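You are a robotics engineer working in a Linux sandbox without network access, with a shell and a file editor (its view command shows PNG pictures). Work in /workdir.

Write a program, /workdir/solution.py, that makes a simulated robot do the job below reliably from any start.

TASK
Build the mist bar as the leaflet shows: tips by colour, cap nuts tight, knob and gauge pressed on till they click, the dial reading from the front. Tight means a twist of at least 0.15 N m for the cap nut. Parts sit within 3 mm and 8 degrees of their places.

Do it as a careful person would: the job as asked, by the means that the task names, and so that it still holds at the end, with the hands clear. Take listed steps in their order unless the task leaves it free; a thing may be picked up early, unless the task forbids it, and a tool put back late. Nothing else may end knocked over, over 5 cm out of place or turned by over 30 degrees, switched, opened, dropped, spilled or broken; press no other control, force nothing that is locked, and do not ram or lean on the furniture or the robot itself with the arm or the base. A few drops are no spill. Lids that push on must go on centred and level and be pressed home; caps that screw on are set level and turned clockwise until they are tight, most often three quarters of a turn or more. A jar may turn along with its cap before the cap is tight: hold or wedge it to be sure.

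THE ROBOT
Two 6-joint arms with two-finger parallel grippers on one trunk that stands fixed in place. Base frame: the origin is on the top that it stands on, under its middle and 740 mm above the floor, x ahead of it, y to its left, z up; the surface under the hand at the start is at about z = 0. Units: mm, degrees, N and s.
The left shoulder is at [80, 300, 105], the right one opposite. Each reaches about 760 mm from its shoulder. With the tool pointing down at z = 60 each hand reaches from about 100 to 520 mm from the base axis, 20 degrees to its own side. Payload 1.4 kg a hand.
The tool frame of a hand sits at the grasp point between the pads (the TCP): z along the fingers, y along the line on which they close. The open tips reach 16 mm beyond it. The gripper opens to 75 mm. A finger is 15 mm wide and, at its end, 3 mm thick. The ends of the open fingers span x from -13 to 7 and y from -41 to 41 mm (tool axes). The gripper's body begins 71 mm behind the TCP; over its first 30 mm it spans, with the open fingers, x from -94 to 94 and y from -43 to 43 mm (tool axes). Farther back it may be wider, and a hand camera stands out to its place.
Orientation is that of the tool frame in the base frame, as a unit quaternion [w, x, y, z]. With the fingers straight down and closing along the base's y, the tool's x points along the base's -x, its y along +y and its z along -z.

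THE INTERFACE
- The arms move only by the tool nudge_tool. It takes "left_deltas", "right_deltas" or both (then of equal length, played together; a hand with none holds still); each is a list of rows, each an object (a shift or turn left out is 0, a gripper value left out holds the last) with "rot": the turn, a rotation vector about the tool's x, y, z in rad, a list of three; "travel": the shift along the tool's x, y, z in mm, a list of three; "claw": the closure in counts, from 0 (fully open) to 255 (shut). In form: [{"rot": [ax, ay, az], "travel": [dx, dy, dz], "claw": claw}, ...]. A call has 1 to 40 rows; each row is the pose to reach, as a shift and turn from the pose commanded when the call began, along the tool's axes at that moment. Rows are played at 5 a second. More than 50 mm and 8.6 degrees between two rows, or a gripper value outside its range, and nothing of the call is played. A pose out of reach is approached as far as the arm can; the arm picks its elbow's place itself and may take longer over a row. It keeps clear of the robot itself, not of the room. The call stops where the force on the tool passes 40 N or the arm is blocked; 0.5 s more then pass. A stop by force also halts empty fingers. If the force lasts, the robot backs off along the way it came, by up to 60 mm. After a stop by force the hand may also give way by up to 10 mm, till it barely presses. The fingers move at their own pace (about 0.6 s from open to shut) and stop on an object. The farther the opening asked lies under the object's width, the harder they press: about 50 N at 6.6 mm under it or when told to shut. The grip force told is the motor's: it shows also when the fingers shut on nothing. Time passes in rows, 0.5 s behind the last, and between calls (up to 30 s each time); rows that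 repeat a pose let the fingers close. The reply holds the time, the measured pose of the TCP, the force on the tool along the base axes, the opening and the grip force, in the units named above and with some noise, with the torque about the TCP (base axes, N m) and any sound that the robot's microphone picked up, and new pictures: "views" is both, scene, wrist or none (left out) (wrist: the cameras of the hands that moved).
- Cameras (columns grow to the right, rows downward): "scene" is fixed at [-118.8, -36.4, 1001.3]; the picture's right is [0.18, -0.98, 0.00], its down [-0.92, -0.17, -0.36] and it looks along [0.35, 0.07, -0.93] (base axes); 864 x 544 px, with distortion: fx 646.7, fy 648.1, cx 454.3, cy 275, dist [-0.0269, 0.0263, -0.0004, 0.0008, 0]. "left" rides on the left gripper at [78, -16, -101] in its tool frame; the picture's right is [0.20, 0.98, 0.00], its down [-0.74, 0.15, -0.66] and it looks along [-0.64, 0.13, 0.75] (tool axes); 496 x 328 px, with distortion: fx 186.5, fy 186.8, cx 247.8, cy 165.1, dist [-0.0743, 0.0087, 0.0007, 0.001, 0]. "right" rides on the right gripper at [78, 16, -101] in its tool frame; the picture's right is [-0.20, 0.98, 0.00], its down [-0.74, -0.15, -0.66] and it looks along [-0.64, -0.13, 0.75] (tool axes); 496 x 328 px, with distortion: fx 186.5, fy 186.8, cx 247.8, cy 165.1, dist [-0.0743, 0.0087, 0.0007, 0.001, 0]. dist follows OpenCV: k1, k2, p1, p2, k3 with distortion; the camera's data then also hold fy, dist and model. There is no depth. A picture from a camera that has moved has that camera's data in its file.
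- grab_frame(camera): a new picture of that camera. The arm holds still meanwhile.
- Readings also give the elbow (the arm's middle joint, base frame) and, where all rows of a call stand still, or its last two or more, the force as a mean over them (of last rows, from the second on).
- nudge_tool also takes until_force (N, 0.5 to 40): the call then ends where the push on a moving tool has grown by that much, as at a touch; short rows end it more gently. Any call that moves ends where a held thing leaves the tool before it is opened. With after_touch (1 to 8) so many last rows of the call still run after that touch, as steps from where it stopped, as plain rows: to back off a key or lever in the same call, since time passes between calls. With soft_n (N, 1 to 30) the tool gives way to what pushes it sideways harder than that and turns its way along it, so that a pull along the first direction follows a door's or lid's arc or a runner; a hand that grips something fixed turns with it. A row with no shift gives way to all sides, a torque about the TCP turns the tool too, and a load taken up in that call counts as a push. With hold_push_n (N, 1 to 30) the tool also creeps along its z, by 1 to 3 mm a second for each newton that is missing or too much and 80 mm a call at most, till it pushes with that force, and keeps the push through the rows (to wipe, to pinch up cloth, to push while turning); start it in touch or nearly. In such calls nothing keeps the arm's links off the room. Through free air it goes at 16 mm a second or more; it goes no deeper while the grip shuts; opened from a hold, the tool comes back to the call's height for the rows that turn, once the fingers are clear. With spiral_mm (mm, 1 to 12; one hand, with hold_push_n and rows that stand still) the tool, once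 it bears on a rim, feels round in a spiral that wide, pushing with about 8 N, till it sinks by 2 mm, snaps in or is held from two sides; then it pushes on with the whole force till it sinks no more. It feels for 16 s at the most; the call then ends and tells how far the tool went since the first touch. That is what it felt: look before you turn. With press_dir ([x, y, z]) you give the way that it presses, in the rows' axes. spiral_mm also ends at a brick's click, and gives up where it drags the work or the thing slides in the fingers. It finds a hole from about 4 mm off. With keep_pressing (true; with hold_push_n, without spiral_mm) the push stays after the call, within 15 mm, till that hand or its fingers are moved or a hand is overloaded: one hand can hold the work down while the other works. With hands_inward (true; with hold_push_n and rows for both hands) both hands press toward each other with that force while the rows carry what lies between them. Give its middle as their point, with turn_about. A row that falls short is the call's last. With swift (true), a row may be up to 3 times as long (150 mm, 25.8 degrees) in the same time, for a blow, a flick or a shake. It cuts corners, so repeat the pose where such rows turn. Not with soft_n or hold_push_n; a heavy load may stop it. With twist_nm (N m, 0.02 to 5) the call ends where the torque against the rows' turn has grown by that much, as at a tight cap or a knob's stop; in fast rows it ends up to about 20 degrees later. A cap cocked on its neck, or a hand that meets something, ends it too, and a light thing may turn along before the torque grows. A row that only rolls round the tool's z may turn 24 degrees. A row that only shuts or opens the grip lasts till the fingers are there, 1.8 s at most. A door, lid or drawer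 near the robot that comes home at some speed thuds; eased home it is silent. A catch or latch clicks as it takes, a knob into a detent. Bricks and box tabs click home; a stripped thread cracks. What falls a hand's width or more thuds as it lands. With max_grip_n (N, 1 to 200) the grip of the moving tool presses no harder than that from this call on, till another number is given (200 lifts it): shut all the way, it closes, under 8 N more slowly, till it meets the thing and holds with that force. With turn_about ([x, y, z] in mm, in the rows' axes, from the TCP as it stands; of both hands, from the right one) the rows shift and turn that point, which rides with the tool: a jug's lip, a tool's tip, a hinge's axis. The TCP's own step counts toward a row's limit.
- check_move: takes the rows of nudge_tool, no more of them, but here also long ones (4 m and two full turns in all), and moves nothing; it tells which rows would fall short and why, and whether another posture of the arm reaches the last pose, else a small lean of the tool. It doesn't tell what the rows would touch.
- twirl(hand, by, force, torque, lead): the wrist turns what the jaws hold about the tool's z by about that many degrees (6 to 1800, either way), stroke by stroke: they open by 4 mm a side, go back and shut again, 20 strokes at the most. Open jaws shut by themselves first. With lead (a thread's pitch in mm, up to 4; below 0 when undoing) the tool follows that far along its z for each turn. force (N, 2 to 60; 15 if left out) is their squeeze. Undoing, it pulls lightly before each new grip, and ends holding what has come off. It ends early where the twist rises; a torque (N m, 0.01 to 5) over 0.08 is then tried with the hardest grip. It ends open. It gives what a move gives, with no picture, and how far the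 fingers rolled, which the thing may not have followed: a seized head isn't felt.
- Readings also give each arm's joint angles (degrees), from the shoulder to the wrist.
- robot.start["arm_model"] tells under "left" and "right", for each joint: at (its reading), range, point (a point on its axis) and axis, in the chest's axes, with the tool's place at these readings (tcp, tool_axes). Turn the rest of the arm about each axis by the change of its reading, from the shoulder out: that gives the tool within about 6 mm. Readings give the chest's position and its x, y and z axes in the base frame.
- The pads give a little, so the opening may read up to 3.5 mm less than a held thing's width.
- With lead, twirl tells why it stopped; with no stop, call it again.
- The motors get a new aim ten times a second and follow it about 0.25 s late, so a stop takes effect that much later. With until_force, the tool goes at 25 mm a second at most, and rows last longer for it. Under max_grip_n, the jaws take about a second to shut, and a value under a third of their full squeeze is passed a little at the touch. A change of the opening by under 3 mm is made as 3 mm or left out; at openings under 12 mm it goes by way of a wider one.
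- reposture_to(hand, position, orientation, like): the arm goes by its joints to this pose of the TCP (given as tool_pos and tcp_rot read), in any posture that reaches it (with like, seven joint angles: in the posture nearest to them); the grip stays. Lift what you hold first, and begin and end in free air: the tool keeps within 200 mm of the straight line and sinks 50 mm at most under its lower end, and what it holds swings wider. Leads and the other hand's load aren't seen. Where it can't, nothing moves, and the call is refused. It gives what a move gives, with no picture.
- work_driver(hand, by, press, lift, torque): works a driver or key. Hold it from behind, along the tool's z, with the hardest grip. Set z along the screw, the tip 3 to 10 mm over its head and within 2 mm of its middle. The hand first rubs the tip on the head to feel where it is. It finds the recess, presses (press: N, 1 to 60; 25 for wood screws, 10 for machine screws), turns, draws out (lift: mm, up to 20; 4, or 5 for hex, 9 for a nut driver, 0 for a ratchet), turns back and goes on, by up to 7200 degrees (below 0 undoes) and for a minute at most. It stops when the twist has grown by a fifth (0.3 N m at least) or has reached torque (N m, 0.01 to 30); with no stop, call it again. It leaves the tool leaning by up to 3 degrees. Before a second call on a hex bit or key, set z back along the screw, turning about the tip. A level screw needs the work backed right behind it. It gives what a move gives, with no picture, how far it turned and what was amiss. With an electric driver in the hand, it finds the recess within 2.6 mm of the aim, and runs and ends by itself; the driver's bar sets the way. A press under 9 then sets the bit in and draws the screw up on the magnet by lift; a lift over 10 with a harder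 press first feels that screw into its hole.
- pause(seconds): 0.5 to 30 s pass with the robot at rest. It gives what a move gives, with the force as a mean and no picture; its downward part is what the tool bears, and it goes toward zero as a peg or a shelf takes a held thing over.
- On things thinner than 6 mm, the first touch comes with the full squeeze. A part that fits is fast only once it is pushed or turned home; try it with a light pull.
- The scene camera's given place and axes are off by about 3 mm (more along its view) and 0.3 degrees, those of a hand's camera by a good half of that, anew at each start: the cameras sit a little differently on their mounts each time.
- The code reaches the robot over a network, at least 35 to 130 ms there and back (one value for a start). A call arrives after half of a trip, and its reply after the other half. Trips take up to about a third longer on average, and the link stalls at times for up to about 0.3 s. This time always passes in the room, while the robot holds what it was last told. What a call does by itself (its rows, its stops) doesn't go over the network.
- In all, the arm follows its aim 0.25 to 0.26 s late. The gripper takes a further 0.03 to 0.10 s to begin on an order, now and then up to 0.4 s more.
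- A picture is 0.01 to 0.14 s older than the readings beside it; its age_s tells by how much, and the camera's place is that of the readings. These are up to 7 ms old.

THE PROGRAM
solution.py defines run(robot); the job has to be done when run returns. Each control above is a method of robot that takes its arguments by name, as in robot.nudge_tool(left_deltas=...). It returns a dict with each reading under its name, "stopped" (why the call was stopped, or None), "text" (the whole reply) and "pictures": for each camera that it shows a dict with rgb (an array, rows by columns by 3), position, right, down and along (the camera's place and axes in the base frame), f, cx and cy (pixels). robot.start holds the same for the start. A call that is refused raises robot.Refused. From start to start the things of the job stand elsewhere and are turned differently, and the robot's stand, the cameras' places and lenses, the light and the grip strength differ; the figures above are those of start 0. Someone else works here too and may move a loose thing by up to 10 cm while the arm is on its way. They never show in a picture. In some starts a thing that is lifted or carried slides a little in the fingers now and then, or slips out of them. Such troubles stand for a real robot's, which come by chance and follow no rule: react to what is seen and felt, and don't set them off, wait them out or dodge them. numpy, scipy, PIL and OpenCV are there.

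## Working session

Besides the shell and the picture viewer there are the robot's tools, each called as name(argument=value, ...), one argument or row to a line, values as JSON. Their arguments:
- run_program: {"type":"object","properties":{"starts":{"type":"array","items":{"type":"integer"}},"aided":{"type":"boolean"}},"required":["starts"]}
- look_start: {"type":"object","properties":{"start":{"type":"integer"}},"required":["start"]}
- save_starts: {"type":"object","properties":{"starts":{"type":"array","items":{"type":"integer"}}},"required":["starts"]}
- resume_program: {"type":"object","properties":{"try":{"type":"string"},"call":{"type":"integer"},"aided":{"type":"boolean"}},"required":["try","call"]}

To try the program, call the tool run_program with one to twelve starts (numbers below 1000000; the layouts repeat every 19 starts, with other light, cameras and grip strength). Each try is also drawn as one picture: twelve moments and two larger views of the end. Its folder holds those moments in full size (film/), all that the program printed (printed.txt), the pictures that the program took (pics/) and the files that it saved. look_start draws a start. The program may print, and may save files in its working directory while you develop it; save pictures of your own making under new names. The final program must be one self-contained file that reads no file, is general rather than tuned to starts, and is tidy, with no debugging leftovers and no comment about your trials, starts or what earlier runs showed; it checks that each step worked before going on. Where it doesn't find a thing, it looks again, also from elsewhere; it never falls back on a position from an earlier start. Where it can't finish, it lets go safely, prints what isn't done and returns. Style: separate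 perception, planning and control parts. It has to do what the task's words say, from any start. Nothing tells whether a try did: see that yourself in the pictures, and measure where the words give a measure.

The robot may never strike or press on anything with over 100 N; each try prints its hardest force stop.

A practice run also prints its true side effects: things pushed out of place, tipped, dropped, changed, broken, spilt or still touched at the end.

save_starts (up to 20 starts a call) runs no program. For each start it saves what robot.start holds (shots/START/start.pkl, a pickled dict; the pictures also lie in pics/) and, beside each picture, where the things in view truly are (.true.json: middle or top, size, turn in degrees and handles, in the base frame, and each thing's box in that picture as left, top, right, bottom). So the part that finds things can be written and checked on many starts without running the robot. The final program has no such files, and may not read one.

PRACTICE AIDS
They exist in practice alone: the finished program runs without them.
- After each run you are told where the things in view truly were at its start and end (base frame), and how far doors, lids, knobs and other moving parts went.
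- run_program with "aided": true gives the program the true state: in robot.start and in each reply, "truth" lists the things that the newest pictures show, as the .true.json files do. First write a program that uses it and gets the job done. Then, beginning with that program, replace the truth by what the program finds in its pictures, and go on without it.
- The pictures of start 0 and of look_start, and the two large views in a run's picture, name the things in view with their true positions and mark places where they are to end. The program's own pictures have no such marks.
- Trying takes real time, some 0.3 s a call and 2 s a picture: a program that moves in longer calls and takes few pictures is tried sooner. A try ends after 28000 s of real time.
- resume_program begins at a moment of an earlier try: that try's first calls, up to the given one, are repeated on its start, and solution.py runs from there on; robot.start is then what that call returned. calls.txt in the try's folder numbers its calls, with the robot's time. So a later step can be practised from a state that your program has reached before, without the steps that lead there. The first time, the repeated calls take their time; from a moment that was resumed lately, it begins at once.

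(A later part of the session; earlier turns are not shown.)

```bash
cd /workdir; sed -n 620,1080p final.py
```

```text
    nearest = np.full(len(rays), np.inf)
    for solid, frame in solids:
        towards = apply(frame, solid.middle) - eye
        near = np.flatnonzero(towards @ towards - np.maximum(rays @ towards, 0) ** 2 < solid.bound ** 2)
        if len(near):
            distance, _ = solid.cast(apply(inverse(frame), eye), rays[near] @ frame[:3, :3])
            nearest[near] = np.minimum(nearest[near], distance)
    return nearest


@dataclass
class Outline:
    """The visible edges of a solid at some pose, as a picture should show them."""
    points: np.ndarray    # in the solid's frame
    pixels: np.ndarray
    normals: np.ndarray
    share: float          # of the edges that nothing else hides


def outline_of(picture, solid, frame, others):
    gap = 1.5 * picture.mm_per_pixel(apply(frame, solid.middle))
    points, tangents = solid.edges(apply(inverse(frame), picture.eye), gap)
    placed = apply(frame, points)
    rays, distances = unit(placed - picture.eye), norm(placed - picture.eye, axis=1)
    pixels = picture.pixels(placed)
    along = unit(picture.pixels(apply(frame, points + 0.01 * tangents)) - pixels)
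    own = nearest_hit(picture.eye, rays, [(solid, frame)]) > distances - 1.0
    clear = own & picture.lens.shows(pixels, 5)
    for side in (-1, 1):
        beside = unit(rays + side * 1.2 / picture.lens.focal[0] * picture.camera[:3, 0])
        clear &= nearest_hit(picture.eye, beside, others) > distances - 1.5
    return Outline(points[clear], pixels[clear], along[clear, ::-1] * (1, -1), clear.sum() / max(own.sum(), 1))


def edge_scores(picture, outline, reach):
    """For each whole-pixel shift up to `reach`, how well the picture's edges follow the outline (-1 to 1)."""
    shifts = np.arange(-reach, reach + 1)
    columns, rows = outline.pixels.round().astype(int).T
    products = smoothed(picture)[1][(rows[:, None, None] + shifts[:, None]).clip(0, picture.lens.height - 1),
                                    (columns[:, None, None] + shifts).clip(0, picture.lens.width - 1)]
    x, y = outline.normals.T
    across = np.einsum("nijk,nk->nij", products, np.c_[x * x, 2 * x * y, y * y].astype("f4"))
    whole = products[..., 0] + products[..., 2]
    return ((2 * across - whole) / (whole + 50)).mean(0)


def edge_offsets(picture, pixels, normals, reach=1.5):
    """How far along its normal the picture's edge lies from each pixel, and how distinct it is (0 to 1)."""
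    steps = np.arange(-reach - 1, reach + 1.01, 0.5)
    lines = pixels[:, None] + steps[:, None] * normals[:, None]
    along = 0.6 * normals[:, None, ::-1] * (1, -1)
    profiles = sum(cv2.remap(smoothed(picture)[0], (lines + side * along).astype("f4"), None, cv2.INTER_CUBIC)
                   for side in (-1, 1)) / 2
    slopes = norm(profiles[:, 2:] - profiles[:, :-2], axis=2)
    before, here, after = slopes[:, :-2], slopes[:, 1:-1], slopes[:, 2:]
    merit = np.sqrt(here) * ((here >= before) & (here >= after)) * np.exp(-0.75 * (steps[2:-2] / reach) ** 2)
    best = np.arange(len(pixels)), merit.argmax(1)
    between = 0.25 * (before - after)[best] / np.minimum((before - 2 * here + after)[best], -1e-6)
    weights = ((here[best] - 4) / 14).clip(0, 1) * (merit[best] > 0)
    return steps[2:-2][best[1]] + between.clip(-0.25, 0.25), weights


def colour_scores(picture, shape, frame, others, reach):
    """For each whole-pixel shift up to `reach`, how well the colours fit a part at that pose (up to 1)."""
    middle = apply(frame, shape.middle)
    size = int(1.5 * shape.bound / picture.mm_per_pixel(middle)) + 4
    column, row = picture.pixels(middle).round().astype(int)
    rows, columns = (np.arange(at - size - reach, at + size + reach + 1).clip(0, count - 1)
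                     for at, count in ((row, picture.lens.height), (column, picture.lens.width)))
    inner = np.ix_(rows[reach:len(rows) - reach], columns[reach:len(columns) - reach])
    rays = picture.lens.rays[inner].reshape(-1, 3) @ picture.camera[:3, :3].T
    distance, bands = shape.cast(apply(inverse(frame), picture.eye), rays @ frame[:3, :3])
    square = (2 * size + 1,) * 2
    inside = np.isfinite(distance).reshape(square)
    behind = np.where(np.isfinite(distance), distance - 1.5, norm(middle - picture.eye) + shape.bound)
    free = (nearest_hit(picture.eye, rays, others) > behind).reshape(square)
    shown, seen = inside & free, picture.colours[np.ix_(rows, columns)]
    scores, total = np.zeros((2 * reach + 1,) * 2, "f4"), 0
    for material in set(shape.materials):
        mine = (np.array(shape.materials)[bands] == material).reshape(square) & shown
        if material == "steel":  # it mirrors its surroundings, so it tells little
            weights = 0.35 * mine
        else:
            weights = mine - 0.8 * (ndimage.binary_dilation(mine, iterations=4) & free & ~ndimage.binary_dilation(inside))
        scores += cv2.matchTemplate(credit_for(material)[seen], weights.astype("f4"), cv2.TM_CCORR)
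        total += weights[mine].sum()
    return scores / max(total, 1)


@dataclass
class Sighting:
    """Where a picture shows the middle of a solid."""
    picture: Picture
    point: np.ndarray       # where that middle was expected
    pixel: np.ndarray
    precision: np.ndarray   # inverse covariance of the pixel
    edge_score: float
    colour_score: float
    share: float

    @property
    def score(self):
        return self.edge_score + self.colour_score


def sight(picture, solid, frame, others, reach, least_share=0.3):
    """Looks for a solid up to `reach` pixels from where it should be; None if too little of it is in view."""
    middle = apply(frame, solid.middle)
    if not picture.lens.shows(picture.pixels(middle), 6):
        return None
    outline = outline_of(picture, solid, frame, others)
    if outline.share < least_share or len(outline.pixels) < 10:
        return None
    edges = edge_scores(picture, outline, reach)
    colours = colour_scores(picture, solid, frame, others, reach) if isinstance(solid, Turned) else 0 * edges
    best = np.unravel_index((edges + colours).argmax(), edges.shape)
    shift = np.array(best[::-1], float) - reach
    for _ in range(2):
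        offsets, weights = edge_offsets(picture, outline.pixels + shift, outline.normals)
        step = np.zeros(2)
        for _ in range(4):
            trust = weights / (1 + ((offsets - outline.normals @ step) / 0.7) ** 2)
            information = outline.normals.T @ (trust[:, None] * outline.normals) + np.eye(2)
            step = np.linalg.solve(information, outline.normals.T @ (trust * offsets))
        shift += step
    precision = np.linalg.inv(0.5 * np.linalg.inv(information) + 0.12 ** 2 * np.eye(2))
    return Sighting(picture, middle, picture.pixels(middle) + shift, precision,
                    float(edges[best]), float(colours[best]), outline.share)


def match(picture, shape, frame, others):
    """How well a part at exactly this pose explains the picture's edges and colours (up to 2)."""
    outline = outline_of(picture, shape, frame, others)
    if len(outline.pixels) < 10:
        return 0.0
    offsets, weights = edge_offsets(picture, outline.pixels, outline.normals)
    return (weights * np.exp(-(offsets / 0.6) ** 2 / 2)).mean() + colour_scores(picture, shape, frame, others, 0)[0, 0]


def fitted(pictures, shape, frame, solids, motions):
    """The pose near `frame` whose outline lies on the edges in some pictures.

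    `motions` are the steps that the pose may take, each of about its likely size.
    """
    def edges_in(picture, reach):
        """For each edge point, its offset, its weight, and how it moves with each motion."""
        outline = outline_of(picture, shape, moved(frame, amounts @ motions), solids + picture.gripper())
        if len(outline.pixels) < 10:
            return np.zeros((0, 2 + len(motions)))
        _, slopes = jacobian(lambda each: (picture.pixels(apply(moved(frame, each @ motions), outline.points))
                                           * outline.normals).sum(1), amounts)
        return np.column_stack([*edge_offsets(picture, outline.pixels, outline.normals, reach), slopes])

    amounts = np.zeros(len(motions))
    for reach in (2.5, 1.5, 1.5):
        edges, step = np.vstack([edges_in(picture, reach) for picture in pictures]), 0 * amounts
        offsets, weights, slopes = edges[:, 0], edges[:, 1], edges[:, 2:]
        for _ in range(4):
            trust = weights / (1 + ((offsets - slopes @ step) / 0.7) ** 2)
            step = np.linalg.solve(slopes.T @ (trust[:, None] * slopes) + np.eye(len(step)),
                                   slopes.T @ (trust * offsets) - amounts)
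        amounts = amounts + step
    return moved(frame, amounts @ motions)


def pivot(frame, point, axis):
    """The step of a frame that turns it about an axis through a point, by the axis' length."""
    return np.r_[np.cross(axis, frame[:3, 3] - point), axis]


# =============================================================================
# Perception: finding the bar and calibrating the arms
# =============================================================================

@dataclass(eq=False)
class Fixture:
    """Something on the table that is not to be moved."""
    blocks: list   # solids, each with its pose in the fixture's frame
    pose: np.ndarray
    layout: BoardLayout = None

    def solids(self):
        return [(solid, self.pose @ frame) for solid, frame in self.blocks]


@dataclass(eq=False)
class Mark:
    """A point of a thing (or, with no thing, of the tool) and where a picture shows it."""
    thing: object
    point: np.ndarray
    picture: Picture
    pixel: np.ndarray
    precision: np.ndarray


def adjust(marks, rounds=4):
    """Fits the arms' errors, each picture's joint play and the things' places to the marks."""
    pictures = list(dict.fromkeys(mark.picture for mark in marks))
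    arms = list(dict.fromkeys(picture.arm for picture in pictures))
    things = list(dict.fromkeys(mark.thing for mark in marks if mark.thing))
    spreads = [Arm.ERROR_SPREAD] * len(arms) + [Arm.PLAY] * len(pictures) + [np.array([30, 30, 0.2])] * len(things)
    ends = np.cumsum([len(spread) for spread in spreads])
    slots = {owner: np.arange(end - len(spread), end)
             for owner, spread, end in zip(arms + pictures + things, spreads, ends)}
    for _ in range(rounds):
        normal = np.diag(np.concatenate(spreads) ** -2.0)
        pull = -normal @ np.concatenate([arm.errors for arm in arms] + [picture.play for picture in pictures]
                                        + [np.zeros(3 * len(things))])
        for arm in arms:
            own = [picture for picture in pictures if picture.arm is arm]
            for picture, variants in zip(own, varied_poses(arm, own)):
                for mark in (mark for mark in marks if mark.picture is picture):
                    miss, slopes = mark_slopes(mark, *variants)
                    weight = mark.precision / (1 + miss @ mark.precision @ miss / 9)
                    used = np.concatenate([slots[owner] for owner in (arm, picture, mark.thing) if owner])
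                    normal[np.ix_(used, used)] += slopes.T @ weight @ slopes
                    pull[used] += slopes.T @ weight @ miss
        step = np.linalg.solve(normal, pull)
        for arm in arms:
            arm.errors = arm.errors + step[slots[arm]]
        for picture in pictures:
            picture.play = picture.play + step[slots[picture]]
        for thing in things:
            x, y, yaw = step[slots[thing]]
            thing.pose = moved(thing.pose, np.array([x, y, 0, 0, 0, yaw]))


NUDGE = 1e-4  # the step of numerical derivatives


def varied_poses(arm, pictures):
    """For each picture, the tool's and the mount's poses: as they are, then with each unknown nudged."""
    joints = np.array([picture.joints + picture.play for picture in pictures])
    errors = arm.errors + NUDGE * np.eye(len(arm.errors) + 1, len(arm.errors), -1)
    tools = [arm.tool(joints, each) for each in errors] + [arm.tool(joints + each) for each in NUDGE * np.eye(6)]
    mounts = np.array([arm.mount(each) for each in errors] + [arm.mount()] * 6)
    return [(each, mounts) for each in np.stack(tools, 1)]


def mark_slopes(mark, tools, mounts):
    """How far a mark lies from its predicted pixel, and how that pixel moves with each unknown."""
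    cameras, points = mounts, np.tile(mark.point, (len(mounts), 1))
    if mark.thing:
        place = apply(mark.thing.pose, mark.point)
        nudges = NUDGE * np.array([X_AXIS, Y_AXIS, np.cross(Z_AXIS, place - mark.thing.pose[:3, 3])])
        cameras = np.concatenate([tools @ mounts, [tools[0] @ mounts[0]] * 3])
        points = place + np.vstack([0 * points, nudges])
    pixels = mark.picture.lens.pixels(np.einsum("ni,nij->nj", points - cameras[:, :3, 3], cameras[:, :3, :3]))
    return mark.pixel - pixels[0], (pixels[1:] - pixels[0]).T / NUDGE


def finger_marks(picture):
    """The fingertips, which tell how the camera sits on its mount."""
    marks = []
    for side, (tip, _) in FINGERS.items():
        frame = pose(side * picture.opening / 2 * Y_AXIS)
        other = [(piece, picture.tool @ inverse(frame)) for piece in FINGERS[-side]]
        seen = sight(picture, tip, picture.tool @ frame, other, 8)
        if seen and seen.edge_score > 0.25:
            marks.append(Mark(None, apply(frame, tip.middle), picture, seen.pixel, seen.precision))
    return marks


def stripes_in(picture):
    """Coloured patches of about the size of those on the bar, as (colour, middle, direction)."""
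    stripes = []
    for colour in TIP_COLOURS:
        mask = credit_for(colour)[picture.colours] > 0.5
        labels, _ = ndimage.label(mask)
        for number, area in enumerate(ndimage.find_objects(labels), 1):
            rows, columns = np.nonzero(labels[area] == number)
            rays = picture.lens.rays[rows + area[0].start, columns + area[1].start] @ picture.camera[:3, :3].T
            if len(rows) < 25 or rays[:, 2].max() > -0.3:
                continue
            points = picture.eye + rays * (BAR_TOP - picture.eye[2]) / rays[:, 2:]
            variances, directions = np.linalg.eigh(np.cov(points[:, :2].T))
            width, length = np.sqrt(12 * variances.clip(0))
            if 25 < length < 58 and 5 < width < 0.55 * length:
                stripes.append((colour, points.mean(0), directions[:, 1]))
    return stripes


def patch_row_in(picture):
    """The bar's three patches from left to right as (colour, middle), if the picture shows them all."""
    for row in itertools.combinations(stripes_in(picture), 3):
        row = sorted(row, key=lambda stripe: -stripe[1][1])
        left, middle, right = (stripe[1] for stripe in row)
        if (len({stripe[0] for stripe in row}) == 3 and abs(norm(left - right) - 120) < 22
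                and norm((left + right) / 2 - middle) < 9
                and all(abs(stripe[2] @ unit(left - right)[:2]) > 0.9 for stripe in row)):
            return [stripe[:2] for stripe in row]
    return None


def find_bar(pictures):
    """The bar, the colours of its patches and rough marks for them; None if no picture shows the patches."""
    rows = {picture: row for picture in pictures if (row := patch_row_in(picture))}
    if not rows:
        return None
    orders = [tuple(colour for colour, _ in row) for row in rows.values()]
    colours = max(orders, key=orders.count)
    rows = {picture: row for (picture, row), order in zip(rows.items(), orders) if order == colours}
    places = np.median([[middle for _, middle in row] for row in rows.values()], 0)
    heading = flat_pose(*places[1, :2], heading_of(places[0] - places[2]) - np.pi / 2)
    blocks = [(block, pose()) for block in BAR_BLOCKS] + list(zip(PORT_SHAPES, map(pose, PORT_PLACES)))
    bar = Fixture(blocks, heading @ pose(-PATCH_PLACES[1] * (1, 1, 0)))
    marks = [Mark(bar, place, picture, picture.pixels(middle), np.eye(2) / 1.5 ** 2)
             for picture, row in rows.items() for place, (_, middle) in zip(PATCH_PLACES, row)]
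    return bar, colours, marks


def port_marks(picture, bar, reach):
    """The bar's empty ports, as far as the picture shows them."""
    marks = []
    for shape, place in zip(PORT_SHAPES, PORT_PLACES):
        others = picture.gripper() + [(solid, frame) for solid, frame in bar.solids() if solid is not shape]
        seen = sight(picture, shape, bar.pose @ pose(place), others, reach)
        if seen and seen.share > 0.5 and seen.edge_score > 0.25 and seen.colour_score > 0.4:
            marks.append(Mark(bar, place + shape.middle, picture, seen.pixel, seen.precision))
    return marks


# =============================================================================
# Perception: finding the boards, the leaflet and the parts
# =============================================================================

CELL = 2.0
TABLE_X, TABLE_Y = np.arange(0, 640, CELL), np.arange(-720, 720, CELL)
TABLE_GRID = np.stack(np.meshgrid(TABLE_X, TABLE_Y, indexing="ij"), -1)


def top_view(pictures, height, solids):
    """For each cell of a level plane, the share of each colour in the pictures that show it."""
    votes = np.zeros(TABLE_GRID.shape[:2] + (len(COLOURS),), "f4")
    for picture in pictures:
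        distance = np.hypot(flat_distance(TABLE_GRID, picture.eye), picture.eye[2] - height)
        rows, columns = np.nonzero(distance < 460)
        pixels = picture.pixels(np.c_[TABLE_GRID[rows, columns], np.full(len(rows), height)])
        shown = picture.lens.shows(pixels)
        rows, columns, (across, down) = rows[shown], columns[shown], pixels[shown].round().astype(int).T
        rays = picture.lens.rays[::4, ::4] @ picture.camera[:3, :3].T
        depth = nearest_hit(picture.eye, rays.reshape(-1, 3), solids + picture.gripper()).reshape(rays.shape[:2])
        clear = ndimage.minimum_filter(depth, 3)[down // 4, across // 4] > distance[rows, columns] - 6
        votes[rows, columns, picture.colours[down, across]] += clear * (200 / distance[rows, columns]) ** 2
    return votes / (votes.sum(-1, keepdims=True) + 0.05)


def share_of(view, *colours):
    return view[..., [COLOURS.index(colour) for colour in colours]].sum(-1)


def read_cells(image, points):
    """The values of a top view at some points."""
    cells = (np.asarray(points)[..., :2] - TABLE_GRID[0, 0]) / CELL
    return ndimage.map_coordinates(image, np.moveaxis(cells, -1, 0), order=1)


def best_rectangle(inside, outside, size, yaws):
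    """The pose and score of the rectangle that `inside` fills best while `outside` surrounds it."""
    steps = np.arange(-norm(size) // 2 - 14, norm(size) // 2 + 15, CELL)
    grid = np.stack(np.meshgrid(steps, steps, [0], indexing="ij"), -1)[:, :, 0] - steps.mean() * np.array([1, 1, 0])
    best = -np.inf, None
    for yaw in yaws:
        beyond = (np.abs(grid @ turn(yaw * Z_AXIS))[..., :2] - np.array(size) / 2).max(-1)
        bands = (beyond > -10) & (beyond <= 0), (beyond > 0) & (beyond < 10)
        scores = sum(cv2.filter2D(image, -1, band.astype("f4") / band.sum(), borderType=cv2.BORDER_CONSTANT)
                     for image, band in zip((inside, outside), bands)) / 2
        if scores.max() > best[0]:
            best = scores.max(), flat_pose(*TABLE_GRID[np.unravel_index(scores.argmax(), scores.shape)], yaw)
    return best


def find_leaflet(low_view):
    """The leaflet, by the line on which it meets the table; None if there is none."""
    paper = share_of(low_view, "white", "grey") * (TABLE_GRID[..., 0] > 330)
    score, frame = best_rectangle(paper, share_of(low_view, "table"), (30, LEAFLET_WIDTH), rad(np.arange(-30, 31)))
    return Fixture([(LEAFLET_BLOCK, pose())], frame @ pose(-12 * X_AXIS)) if score > 0.5 else None


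def find_boards(low_view, strip_view):
    """The boards, from top views at the heights of their plates and of their strips."""
    def likelihood(board):
        """Dark holes tell which board it is and which way round; in doubt, its strip is at the back."""
        return read_cells(dark, apply(board.pose, board.layout.holes)).mean() + 0.2 * board.pose[0, 1]

    grey, table = (share_of(low_view + strip_view, *colours) / 2 for colours in (("grey", "white"), ("table",)))
    dark = cv2.blur(share_of(strip_view, "black"), (3, 3))
    boards = []
    for _ in BOARD_LAYOUTS:
        score, frame = best_rectangle(grey, table, BOARD_SIZE, rad(np.arange(0, 180, 2)))
        if score < 0.6:
            break
        grey[flat_distance(TABLE_GRID, frame[:3, 3]) < 90] = 0
        choices = [Fixture(BOARD_BLOCKS + layout.pegs, frame @ flat_pose(0, 0, yaw), layout)
                   for layout in BOARD_LAYOUTS for yaw in (0, np.pi)]
        boards.append(max(choices, key=likelihood))
    return boards


@dataclass(eq=False)
class Part:
    kind: Kind
    pose: np.ndarray
    score: float = 0.0
    origin: "Part" = None  # in a plan, the real part that is to be brought to this pose

    @property
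    def middle(self):
        return apply(self.pose, self.kind.shape.middle)

    @property
    def axis(self):
        return self.pose[:3, 2]

    @property
    def upright(self):
        return self.axis[2] > 0.95

    @property
    def keyed(self):
        """Whether its turn about its axis is known and has to be kept track of."""
        return self.kind is GAUGE and self.upright

    def solids(self):
        return [(self.kind.shape, self.pose)]

    def rims(self):
        return apply(self.pose, self.kind.shape.edges(1000 * Z_AXIS, 4)[0])


POOR_SCORE, FAIR_SCORE, GOOD_SCORE, SURE_SCORE = 0.45, 0.7, 1.1, 1.35  # of sightings
score_of = itemgetter(0)
POINTING_ERROR = 0.5   # pixels by which a calibrated picture may be off
LOWEST_VIEW = rad(22)  # a flatter line of sight tells too little about where a thing is on the table


def nearest_views(pictures, point, solids, count):
    """The pictures with the closest clear view down on a point."""
    def clear(picture):
        way = point - picture.eye
        return (unit(way)[2] < -np.sin(LOWEST_VIEW) and picture.lens.shows(picture.pixels(point), 8)
                and nearest_hit(picture.eye, unit(way)[None], solids + picture.gripper())[0] > norm(way) - 15)
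    return list(itertools.islice(filter(clear, sorted(pictures, key=lambda picture: norm(picture.eye - point))), count))


def best_shift(sightings, spread, error=POINTING_ERROR):
    """The shift of the things sighted that fits the sightings best, if it is about as large as `spread`."""
    shift = np.zeros(3)
    for tolerance in (np.inf, 9, 9):
        normal, pull = np.diag(np.array(spread, float) ** -2), np.zeros(3)
        for seen in sightings:
            pixel, slopes = jacobian(seen.picture.pixels, seen.point + shift)
            weight, miss = np.linalg.inv(np.linalg.inv(seen.precision) + error ** 2 * np.eye(2)), seen.pixel - pixel
            weight /= 1 + miss @ weight @ miss / tolerance
            normal, pull = normal + slopes.T @ weight @ slopes, pull + slopes.T @ weight @ (miss + slopes @ shift)
        shift = np.linalg.solve(normal, pull)
    return shift


def located(part, views, solids, reach, propped=False):
    """The part, shifted by up to `reach` mm along the table to where the pictures show it, and scored there.
```

```bash
cd /workdir; sed -n 1080,1500p final.py
```

```text
    """The part, shifted by up to `reach` mm along the table to where the pictures show it, and scored there.

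    A part that is propped on an edge may also be higher or lower, and lean another way.
    """
    def sightings(frame, reach):
        found = [sight(view, shape, frame, solids + view.gripper(),
                       int(np.ceil(reach / view.mm_per_pixel(part.middle)))) for view in views]
        return [seen for seen in found if seen]

    shape = part.kind.shape
    fair = [seen for seen in sightings(part.pose, reach) if seen.score > FAIR_SCORE]
    if not fair:
        return Part(part.kind, part.pose)
    frame = shifted(part.pose, best_shift(fair, (30, 30, 5 if propped else 0.01)))
    motions = np.vstack([np.eye(3, 6), *(pivot(frame, apply(frame, shape.middle), 0.2 * axis) for axis in np.eye(3))])
    if propped:
        frame = fitted([seen.picture for seen in fair], shape, frame, solids, motions)
    elif abs(part.axis[2]) < 0.9:
        frame = fitted([fair[0].picture], shape, frame, solids, motions[[0, 1, 5]])
    scores = sorted((seen.score for seen in sightings(frame, 0.5)), reverse=True)
    return Part(part.kind, frame, float(np.mean(scores[:max(2, len(scores) - 1)] or 0)))


def look_alikes(part):
    """The poses that a lying part is easily mistaken for: shifted along its length, or turned end for end."""
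    along = unit(part.axis * (1, 1, 0)) * part.kind.shape.bound
    return [Part(part.kind, pose(part.middle + share * along, turn(yaw * Z_AXIS)) @ shifted(part.pose, -part.middle))
            for yaw in (0, np.pi) for share in (-0.6, -0.3, 0, 0.3, 0.6)]


def face_brightness(picture, frame, height, points):
    """The picture's brightness at some rows and columns of points on a part's flat face."""
    pixels = picture.pixels(apply(frame, np.insert(points, 2, height, axis=-1)))
    return cv2.remap(smoothed(picture)[0].mean(2), pixels.astype("f4"), None, cv2.INTER_LINEAR)


def socket_evidence(kind, views):
    """How much some views, each a picture with the part's pose in it, speak for its dark socket being at its foot."""
    radii, evidence = (0.7 * kind.socket, (kind.socket + kind.shape.radius) / 2), 0.0
    rings = np.multiply.outer(radii, HEADINGS[:, :2])
    for (picture, frame), (height, side) in itertools.product(views, ((0, -1), (kind.shape.top, 1))):
        facing = side * unit(apply(inverse(frame), picture.eye) - height * Z_AXIS)[2]
        if facing > 0.3:
            inside, outside = np.median(face_brightness(picture, frame, height, rings), 1) + 1
            evidence += side * facing * (min(inside / outside, 1) - 0.75)
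    return evidence


def dial_turn(views):
    """The turn about the gauge's axis that takes its x to the top of the dial, from pictures with its pose in them."""
    angles, reach, gap, evidence = rad(np.arange(-180, 180)), 19, 0.5, 0
    marks = np.array([DIAL_MARKS @ turn(-angle * Z_AXIS)[:2, :2] for angle in angles])
    cells = (marks[:, None] + square_grid(2, gap).reshape(-1, 1, 2) + reach) / gap
    for picture, frame in views:
        grey = face_brightness(picture, frame, GAUGE.shape.top, square_grid(reach, gap))
        darkness = np.sqrt((1 - grey / (cv2.morphologyEx(grey, cv2.MORPH_CLOSE, np.ones((13, 13))) + 1)).clip(0))
        evidence = evidence + ndimage.map_coordinates(darkness, np.moveaxis(cells, -1, 0), order=1).mean(-1).max(-1)
    return flat_pose(0, 0, angles[ndimage.gaussian_filter1d(evidence, 1.5, mode="wrap").argmax()])


def colour_spots(shape, colour, views):
    """Points where the top views show a spot like a part's surface of that colour, the most distinct first."""
    size = 2 * int(shape.rims_of(colour)[:, 0].max() / CELL / 1.5) + 1
    shares = [view @ credit_for(colour) ** 3 for view in views.values()]
    contrast = np.array([cv2.blur(share, (size, size)) - cv2.blur(share, (3 * size,) * 2) for share in shares])
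    best = contrast.max(0)
    rows, columns = np.nonzero((best == ndimage.maximum_filter(best, size + 2)) & (best > 0.15))
    heights = np.array(list(views))[contrast[:, rows, columns].argmax(0)]
    return np.c_[TABLE_GRID[rows, columns], heights][np.argsort(-best[rows, columns])]


class Scene:
    """What is known of the things on the table."""

    VIEW_HEIGHTS = 3, STRIP_TOP, 24, 40, 66

    def __init__(self, arms):
        self.robot_solids = [(MAST, pose())] + [(solid, pose(arm.base)) for arm in arms for solid in ARM_BASE]
        self.bar = self.leaflet = self.patch_colours = self.bare_table = None
        self.boards, self.loose, self.marks = [], [], []
        self.stacks = [[] for _ in PORT_PLACES]  # the parts on each port

    @property
    def fitted(self):
        return [part for stack in self.stacks for part in stack]

    def fixed_solids(self):
        fixtures = [fixture for fixture in (self.bar, self.leaflet, *self.boards) if fixture]
        return self.robot_solids + [solid for fixture in fixtures for solid in fixture.solids()]

    def solids(self, without=None):
        without = without and (without.origin or without)
        return self.fixed_solids() + [solid for part in self.loose + self.fitted if part is not without
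                                      for solid in part.solids()]

    def port(self, number):
        """The pose of a port's mouth."""
        return self.bar.pose @ pose(PORT_PLACES[number])

    def on_table(self, point, margin=0):
        middle = self.bar.pose[1, 3] if self.bar else 0
        return abs(point[1] - middle) < TABLE_HALF_WIDTH - margin

    def calibrate(self, pictures):
        """Finds the bar and calibrates the arms against it. Tells whether that worked."""
        found = find_bar(pictures)
        if found is None:
            return False
        self.bar, self.patch_colours, patches = found
        fingers = [mark for picture in pictures if picture.opening > 10 for mark in finger_marks(picture)]
        adjust(fingers + patches, 6)
        for reach in (8, 3):
            self.marks = fingers + [mark for picture in pictures for mark in port_marks(picture, self.bar, reach)]
            adjust(self.marks)
        return True

    def port_sightings(self, arm):
        return sum(mark.thing is self.bar and mark.picture.arm is arm for mark in self.marks)

    def bar_shift(self, picture, held=()):
        """How far the ports lie from their known places, as this one picture has it."""
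        sightings = []
        for number, shape in enumerate(PORT_SHAPES):
            others = [solid for solid in self.solids() if solid[0] is not shape] + picture.gripper() + list(held)
            seen = sight(picture, shape, self.port(number), others, 4)
            if seen and seen.edge_score > 0.3 and seen.colour_score > 0.3:
                sightings.append(seen)
        return best_shift(sightings, (2, 2, 2), 0.2)

    def mouth(self, picture, number, held):
        """The point on the table under a port's axis, or under the peg that stands in it, as this picture has it."""
        shift = self.bar_shift(picture, held)
        for peg in (part for part in self.stacks[number] if part.kind in (STRAINER, SPOOL)):
            seen = sight(picture, peg.kind.shape, shifted(peg.pose, shift), self.solids(peg) + picture.gripper() + held, 2)
            if seen and seen.score > GOOD_SCORE:
                shift = shift + best_shift([seen], (0.4, 0.4, 0.01), 0.2)
        return self.port(number)[:3, 3] * (1, 1, 0) + shift

    def refine_calibration(self, pictures):
        """Adds the standing parts to the marks, which carries the calibration to all of the table."""
        for part in (part for part in self.loose if part.axis[2] > 0.99 and part.score > GOOD_SCORE):
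            solids = self.solids(without=part)
            for picture in nearest_views(pictures, part.middle, solids, 10):
                seen = sight(picture, part.kind.shape, part.pose, solids + picture.gripper(), 3)
                if seen and seen.score > GOOD_SCORE and seen.share > 0.8 and norm(picture.eye - part.middle) < 400:
                    self.marks.append(Mark(part, part.kind.shape.middle, picture, seen.pixel, seen.precision))
        adjust(self.marks)

    def find_fixtures(self, pictures):
        low_view, strip_view = (top_view(pictures, height, self.robot_solids + self.bar.solids())
                                for height in self.VIEW_HEIGHTS[:2])
        self.bare_table = share_of(low_view, "table") > 0.6
        self.leaflet = find_leaflet(low_view)
        self.boards = find_boards(low_view, strip_view)

    def missing(self, kind):
        return kind.count - sum(part.kind is kind for part in self.loose + self.fitted)

    def find_parts(self, pictures):
        """Finds the loose parts anew. Where a thing may be of several kinds, the best reading of all things counts."""
        known, self.loose = self.loose, []
        tall = self.robot_solids + [solid for fixture in (self.bar, self.leaflet) if fixture for solid in fixture.solids()]
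        views = {height: top_view(pictures, height, tall) for height in self.VIEW_HEIGHTS}
        wanted = [kind for kind in KINDS for _ in range(self.missing(kind))]
        found = [part for kind in dict.fromkeys(wanted) for part in self.candidates(kind, views, pictures)]
        found.sort(key=lambda part: -part.score)
        merits, readings = np.zeros((len(wanted), len(found))), {}
        for part in found:
            place = next(number for number, other in enumerate(found) if flat_distance(part.middle, other.middle) < 11)
            stayed = any(other.kind is part.kind and norm(other.middle - part.middle) < 6 for other in known)
            merits[[kind is part.kind for kind in wanted], place] = part.score - FAIR_SCORE + 0.25 * stayed
            readings.setdefault((part.kind, place), part)
        for slot, place in sorted(zip(*linear_sum_assignment(merits, maximize=True)), key=itemgetter(1)):
            part = readings.get((wanted[slot], place))
            if part and self.may_hold(part.kind, part.middle):
                self.add_loose(part, pictures)

    def candidates(self, kind, views, pictures):
        """What may be parts of a kind, on the boards' seats and at spots of its colours in some top views."""
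        found, views = [], {height: view for height, view in views.items() if height < BAR_TOP + kind.shape.top + 5}
        for colour in kind.colours:
            points = (point for point in (*self.seats(kind), *colour_spots(kind.shape, colour, views))
                      if self.may_hold(kind, point, 4))
            for point in itertools.islice(points, 8 + 4 * kind.count):
                if sum(part.score > SURE_SCORE for part in found) >= self.missing(kind):
                    return found
                part = self.examine(kind, point, pictures, colour)
                rivals = [other for other in found if flat_distance(part.middle, other.middle) < 11]
                if part.score > max([FAIR_SCORE] + [other.score for other in rivals]) and self.may_hold(kind, part.middle):
                    found = [other for other in found if other not in rivals] + [part]
        return found

    def add_loose(self, part, pictures):
        """Takes note of a part, after a close look at which way round it is."""
        solids = self.solids()
        views = [(view, located(part, [view], solids, 3).pose) for view in nearest_views(pictures, part.middle, solids, 5)]
        if part.kind.socket and socket_evidence(part.kind, views) < 0:
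            part.pose = part.pose @ pose(part.kind.shape.top * Z_AXIS, turn(np.pi * X_AXIS))
        if part.keyed and views:
            part.pose = part.pose @ dial_turn(views[:4])
        self.loose.append(part)

    def seat_of(self, kind, port):
        """The pose of a part that is home on a port."""
        return raised(self.port(port), kind.fit.seat - PORT_TOP)

    def seen_on(self, port, kind, pictures):
        """The part of this kind on a port, as low as any picture shows it there; None if none shows it."""
        seat, solids, parts = self.seat_of(kind, port), self.solids(), []
        for picture in nearest_views(pictures, apply(seat, kind.shape.top * Z_AXIS), solids, 4):
            frame = shifted(seat, self.bar_shift(picture, [(kind.shape, seat)]))
            found = [(seen.score - 0.15 * bool(lift), lift, seen) for lift in (0, 5, 10, 15, 20)
                     if (seen := sight(picture, kind.shape, raised(frame, lift), solids + picture.gripper(), 3, 0.2))]
            score, lift, seen = max(found, default=(0, 0, None), key=score_of)
            if score > 0.9 and seen.colour_score > 0.25:
                parts.append(Part(kind, raised(seat, lift + best_shift([seen], (0.3, 0.3, 10))[2]), score))
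        return min(parts, default=None, key=lambda part: part.pose[2, 3])

    def find_on(self, port, kind, pictures):
        """The part of this kind on a port, unless all of its kind are clearly seen elsewhere."""
        weakest = min((part for part in self.loose if part.kind is kind), default=None, key=lambda part: part.score)
        if not self.missing(kind) and weakest.score > GOOD_SCORE:
            return None
        part = self.seen_on(port, kind, pictures)
        if part and not self.missing(kind):
            if part.score < weakest.score:
                return None
            self.loose.remove(weakest)
        return part

    def may_hold(self, kind, point, slack=0):
        """Whether a part's middle may lie at a point: on the table, and clear of everything that may look like it."""
        holes = [apply(board.pose, hole) for board in self.boards for hole in board.layout.holes]
        taken = holes + [part.middle for part in self.loose] + [self.port(number)[:3, 3] for number in range(5)]
        solids = self.robot_solids + self.bar.solids()[1:] + (self.leaflet.solids() if self.leaflet else [])
        room = clearances(np.array([(*point[:2], height) for height in (2, 40)]), solids).min()
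        needed = max(3, min(kind.shape.foot_radius, kind.shape.middle[2]) - 3 - slack)
        return self.on_table(point) and flat_distance(taken, point).min() > 11 and room > needed

    def seats(self, kind):
        """The places where the boards hold parts of a kind."""
        return [apply(board.pose, seat) for board in self.boards for owner, seat in board.layout.seats if owner is kind]

    def floor_at(self, point):
        """The height of the level surface on which a part would rest at a point."""
        flats = [solid for solid in self.fixed_solids() if isinstance(solid[0], Convex)]
        rays = unit(np.array([(x, y, -1000.0) for x in (-3, 3) for y in (-3, 3)]))  # a foot may overhang an edge
        return max(0.0, 1000 - nearest_hit(np.r_[point[:2], 1000], rays, flats).min())

    def poses_at(self, kind, point, colour):
        """The poses in which a part may rest at a point, with its surface of a colour there or else its middle."""
        shape, floor = kind.shape, self.floor_at(point)
        along = shape.rims_of(colour)[:, 1].mean() - shape.middle[2] if colour else 0
        rotations = [(turn(yaw * Z_AXIS) @ turn(lean * Y_AXIS), height) for lean, height in shape.rests()
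                     for yaw in rad(np.arange(0, 360, 24) if np.sin(lean) > 0.1 else [0])]
        return [pose(np.r_[point[:2] - along * rotation[:2, 2], floor + height] - rotation @ shape.middle, rotation)
                for rotation, height in rotations]

    def examine(self, kind, point, pictures, colour=None, likely_axis=Z_AXIS):
        """The best reading of the pictures as a part of this kind near a point."""
        def checked(part, reach, propped=False):
            return located(part, nearest_views(pictures, part.middle, solids, 5), solids, reach, propped)

        solids = self.solids()
        parts = [checked(Part(kind, pose(seat)), 5) for seat in self.seats(kind) if flat_distance(seat, point) < 14]
        if parts and parts[0].score > SURE_SCORE:
            return parts[0]
        views, reach = nearest_views(pictures, point, solids, 1), max(8, 0.7 * kind.shape.radius)
        guesses = [located(Part(kind, frame), views, solids, reach) for frame in self.poses_at(kind, point, colour)]
        guesses.sort(key=lambda part: (abs(part.axis[2]) < 0.99, -part.score))
        parts += [checked(part, 5) for part in guesses[:4]]
        best = max(parts, key=lambda part: part.score)
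        if best.score > FAIR_SCORE and abs(best.axis[2]) < 0.9:
            parts += [checked(part, 3) for part in look_alikes(best)]
        best = max(parts, key=lambda part: part.score + 0.08 * part.axis @ likely_axis)
        if POOR_SCORE < best.score < SURE_SCORE and self.is_near_edge(best):
            propped = checked(checked(checked(best, 8, True), 4, True), 2, True)
            if propped.score > max(best.score + 0.15, GOOD_SCORE) and abs(self.gap_under(propped)) < 3:
                return propped
        return best

    def is_near_edge(self, part):
        sides = part.kind.shape.bound * np.array([X_AXIS, Y_AXIS, -X_AXIS, -Y_AXIS])
        return np.ptp([self.floor_at(point) for point in part.middle + sides]) > 2

    def gap_under(self, part):
        """How far a part is from touching the table or a fixture; less than 0 where it would cut into one."""
        return min(part.rims()[:, 2].min(), clearances(part.rims(), self.fixed_solids()).min())


class Hold:
    """A part between the fingers. Its `frame` is its pose in the tool's frame."""

    SWINGS = rad([-45, -30, -20, -13, -7, 7, 13, 20, 30, 45])

    def __init__(self, picture, part):
        self.kind, self.height_known = part.kind, False
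        frame, pinch = inverse(picture.tool) @ part.pose, part.kind.grip.height * Z_AXIS
        axis = unit(frame[:3, 2] * (1, 0, 1))  # the pads square it up
        rotation = turn_onto(frame[:3, 2], axis) @ frame[:3, :3] if part.keyed else np.c_[np.cross(Y_AXIS, axis), Y_AXIS, axis]
        self.frame = pose(apply(frame, pinch), rotation) @ pose(-pinch)

    def corners(self):
        """Points that enclose the part, in the tool's frame."""
        shape = self.kind.shape
        return apply(self.frame, list(itertools.product(*[(-shape.radius, shape.radius)] * 2, (shape.bottom, shape.top))))

    def swing(self, tool, frame, angle):
        """The step by which the part swings about the line between the pads."""
        return pivot(frame, apply(frame, self.kind.grip.height * Z_AXIS), angle * tool[:3, 1])

    def fit(self, picture, frame, solids, slide, swing):
        """The pose near `frame` that the picture shows, if the part may slide and swing by about so much."""
        tool = picture.tool
        shifts = np.c_[np.diag([0.7, 0.4, slide]) @ tool[:3, :3].T, np.zeros((3, 3))]
        return fitted([picture], self.kind.shape, frame, solids, np.vstack([shifts, self.swing(tool, frame, swing)]))

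    def follow_slip(self, picture, solids):
        """Takes note of any slide or swing in the fingers. Tells whether the picture shows the part."""
        tool, shape, others = picture.tool, self.kind.shape, solids + picture.gripper()

        def reading(angle, reach):
            frame = moved(tool @ self.frame, self.swing(tool, tool @ self.frame, angle))
            seen = sight(picture, shape, frame, others, reach) if reach else None
            if seen:
                frame = shifted(frame, best_shift([seen], (1, 1, 2)))
            frame = self.fit(picture, frame, solids, 0.7, 0.02 if angle else 1e-4)
            doubt = (0.35 if self.kind in TIPS.values() else 0.12) * bool(angle) + 0.4 * abs(angle) + 0.01 * reach
            return match(picture, shape, frame, others) - doubt, frame

        readings = [reading(0, 0), reading(0, 4)] + [reading(angle, 0) for angle in self.SWINGS]
        if max(readings, key=score_of)[0] < FAIR_SCORE:
            readings += [reading(angle, 12) for angle in (0, *self.SWINGS)]
        score, frame = max(readings, key=score_of)
        step = step_between(tool @ self.frame, frame)
        if score < POOR_SCORE:
            return False
        self.frame = inverse(tool) @ frame
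        self.height_known &= norm(step[:3]) < 1.5 and norm(step[3:]) < 0.05
        return True

    def seen_in(self, picture, solids):
        """The part's pose as the picture shows it; None if it is not there."""
        seen = sight(picture, self.kind.shape, picture.tool @ self.frame, solids + picture.gripper(), 3)
        in_place = seen and seen.score > FAIR_SCORE and norm(seen.pixel - picture.pixels(seen.point)) < 2
        if in_place or self.follow_slip(picture, solids):
            return self.fit(picture, picture.tool @ self.frame, solids, 0.3, 0.02)
        return None

    def stands_at(self, picture, frame, height):
        """Takes note of the true height of the part's foot, which one camera can't tell from its distance."""
        ray = unit(frame[:3, 3] - picture.eye)
        foot = frame[:3, 3] + ray * (height - frame[2, 3]) / ray[2]
        self.frame = pose(apply(inverse(picture.tool), foot), self.frame[:3, :3])
        self.height_known = True


# =============================================================================
# Planning: grasps, detours over the table, and paths
# =============================================================================

DOWNWARD = np.diag([-1.0, 1.0, -1.0])
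TRAVEL_HEIGHT = 88.0          # of the lowest point of the hand and of what it holds
FITTING_TILTS, OTHER_TILTS = rad([0, -10, 10, 20, 30]), rad([-39, -36, -24, -12, 0, 12, 24, 36, 42, 46])
STROKE = SPINS[:7]            # the turns through which the hand goes back between two grips of a cap nut
STEADY_REACH = 450.0          # farther out the arm sways and sticks
NUDGE_LENGTH = 40.0
DETOUR_COST = 6.0
NO_WAY, cost_of = (np.inf, None), itemgetter(0)


def pointing(yaw, tilt=0.0):
    """The orientation of a tool whose fingers point down and lean by `tilt` toward the heading `yaw`."""
    return turn(yaw * Z_AXIS) @ turn(-tilt * Y_AXIS) @ DOWNWARD


@lru_cache(maxsize=None)
def gripper_points(openings):
    """Points that cover the gripper at some openings, and the extra room that each should have."""
    pieces = [(piece.surface(gap) + side * opening / 2 * Y_AXIS, room) for opening in openings for side in FINGERS
              for piece, gap, room in zip(FINGERS[side], (5, 11), (0, 1))]
    pieces += [(block.surface(30), 5) for block in GRIPPER_BLOCKS]
    return np.vstack([points for points, _ in pieces]), np.concatenate([[room] * len(points) for points, room in pieces])


def hand_points(arm, tools, openings):
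    """For each tool pose, points that cover the gripper and its camera; and the extra room that each should have."""
    points, needed = gripper_points(openings)
    camera = apply(arm.nominal_mount, CAMERA_BLOCK.corners)
    placed = np.vstack([points, camera]) @ np.swapaxes(tools[..., :3, :3], -1, -2) + tools[..., None, :3, 3]
    return placed, np.r_[needed, [5] * len(camera)]


def room_around(arm, tools, openings, solids):
    """For each tool pose, how much room the gripper and its camera have to spare."""
    placed, needed = hand_points(arm, tools, openings)
    return (np.minimum(clearances(placed, solids), placed[..., 2]) - needed).min(1)


def room_to_own_arm(arm, tools, shoulders, elbows):
    """For each posture, how far the hand is from its own upper arm and base."""
    placed, needed = hand_points(arm, tools, (30,))
    spans, points = (elbows - shoulders)[..., None, :], placed - shoulders[..., None, :]
    shares = ((points * spans).sum(-1) / (spans ** 2).sum(-1)).clip(0, 1)
    upper = norm(points - shares[..., None] * spans, axis=-1) - 40
    return (np.minimum(upper, ARM_BASE[0].distance(placed - arm.base)) - needed).min(-1)


def reach_costs(arm, tools):
    """For each tool pose, how awkward it is for the arm; inf where it is out of reach."""
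    joints = arm.solve(tools)
    miss = arm.tool(joints) - tools
    low, high = arm.usable_limits()
    spare = deg(np.minimum(joints - low, high - joints)).min(-1)
    reached = (norm(miss[..., :3, 3], axis=-1) < 0.5) & (np.abs(miss[..., :3, :3]).max((-1, -2)) < 0.005) & (spare > 1.5)
    readings, points, _ = arm.chain(joints)
    links = np.linspace(points[..., [1, 2, 3], :], points[..., [2, 3, 5], :], 7)
    room = np.minimum(flat_distance(links, (0, 0)) - 100, flat_distance(links, arm.base * (1, -1, 1)) - 150).min((0, -1))
    own_room = room_to_own_arm(arm, readings, points[..., 1, :], points[..., 2, :])
    stretch = flat_distance(tools[..., :3, 3], arm.base) - STEADY_REACH
    shortfalls = np.array([(10 - spare) / 4.5, (40 - room) / 20, (20 - own_room) / 3, stretch / 45])
```

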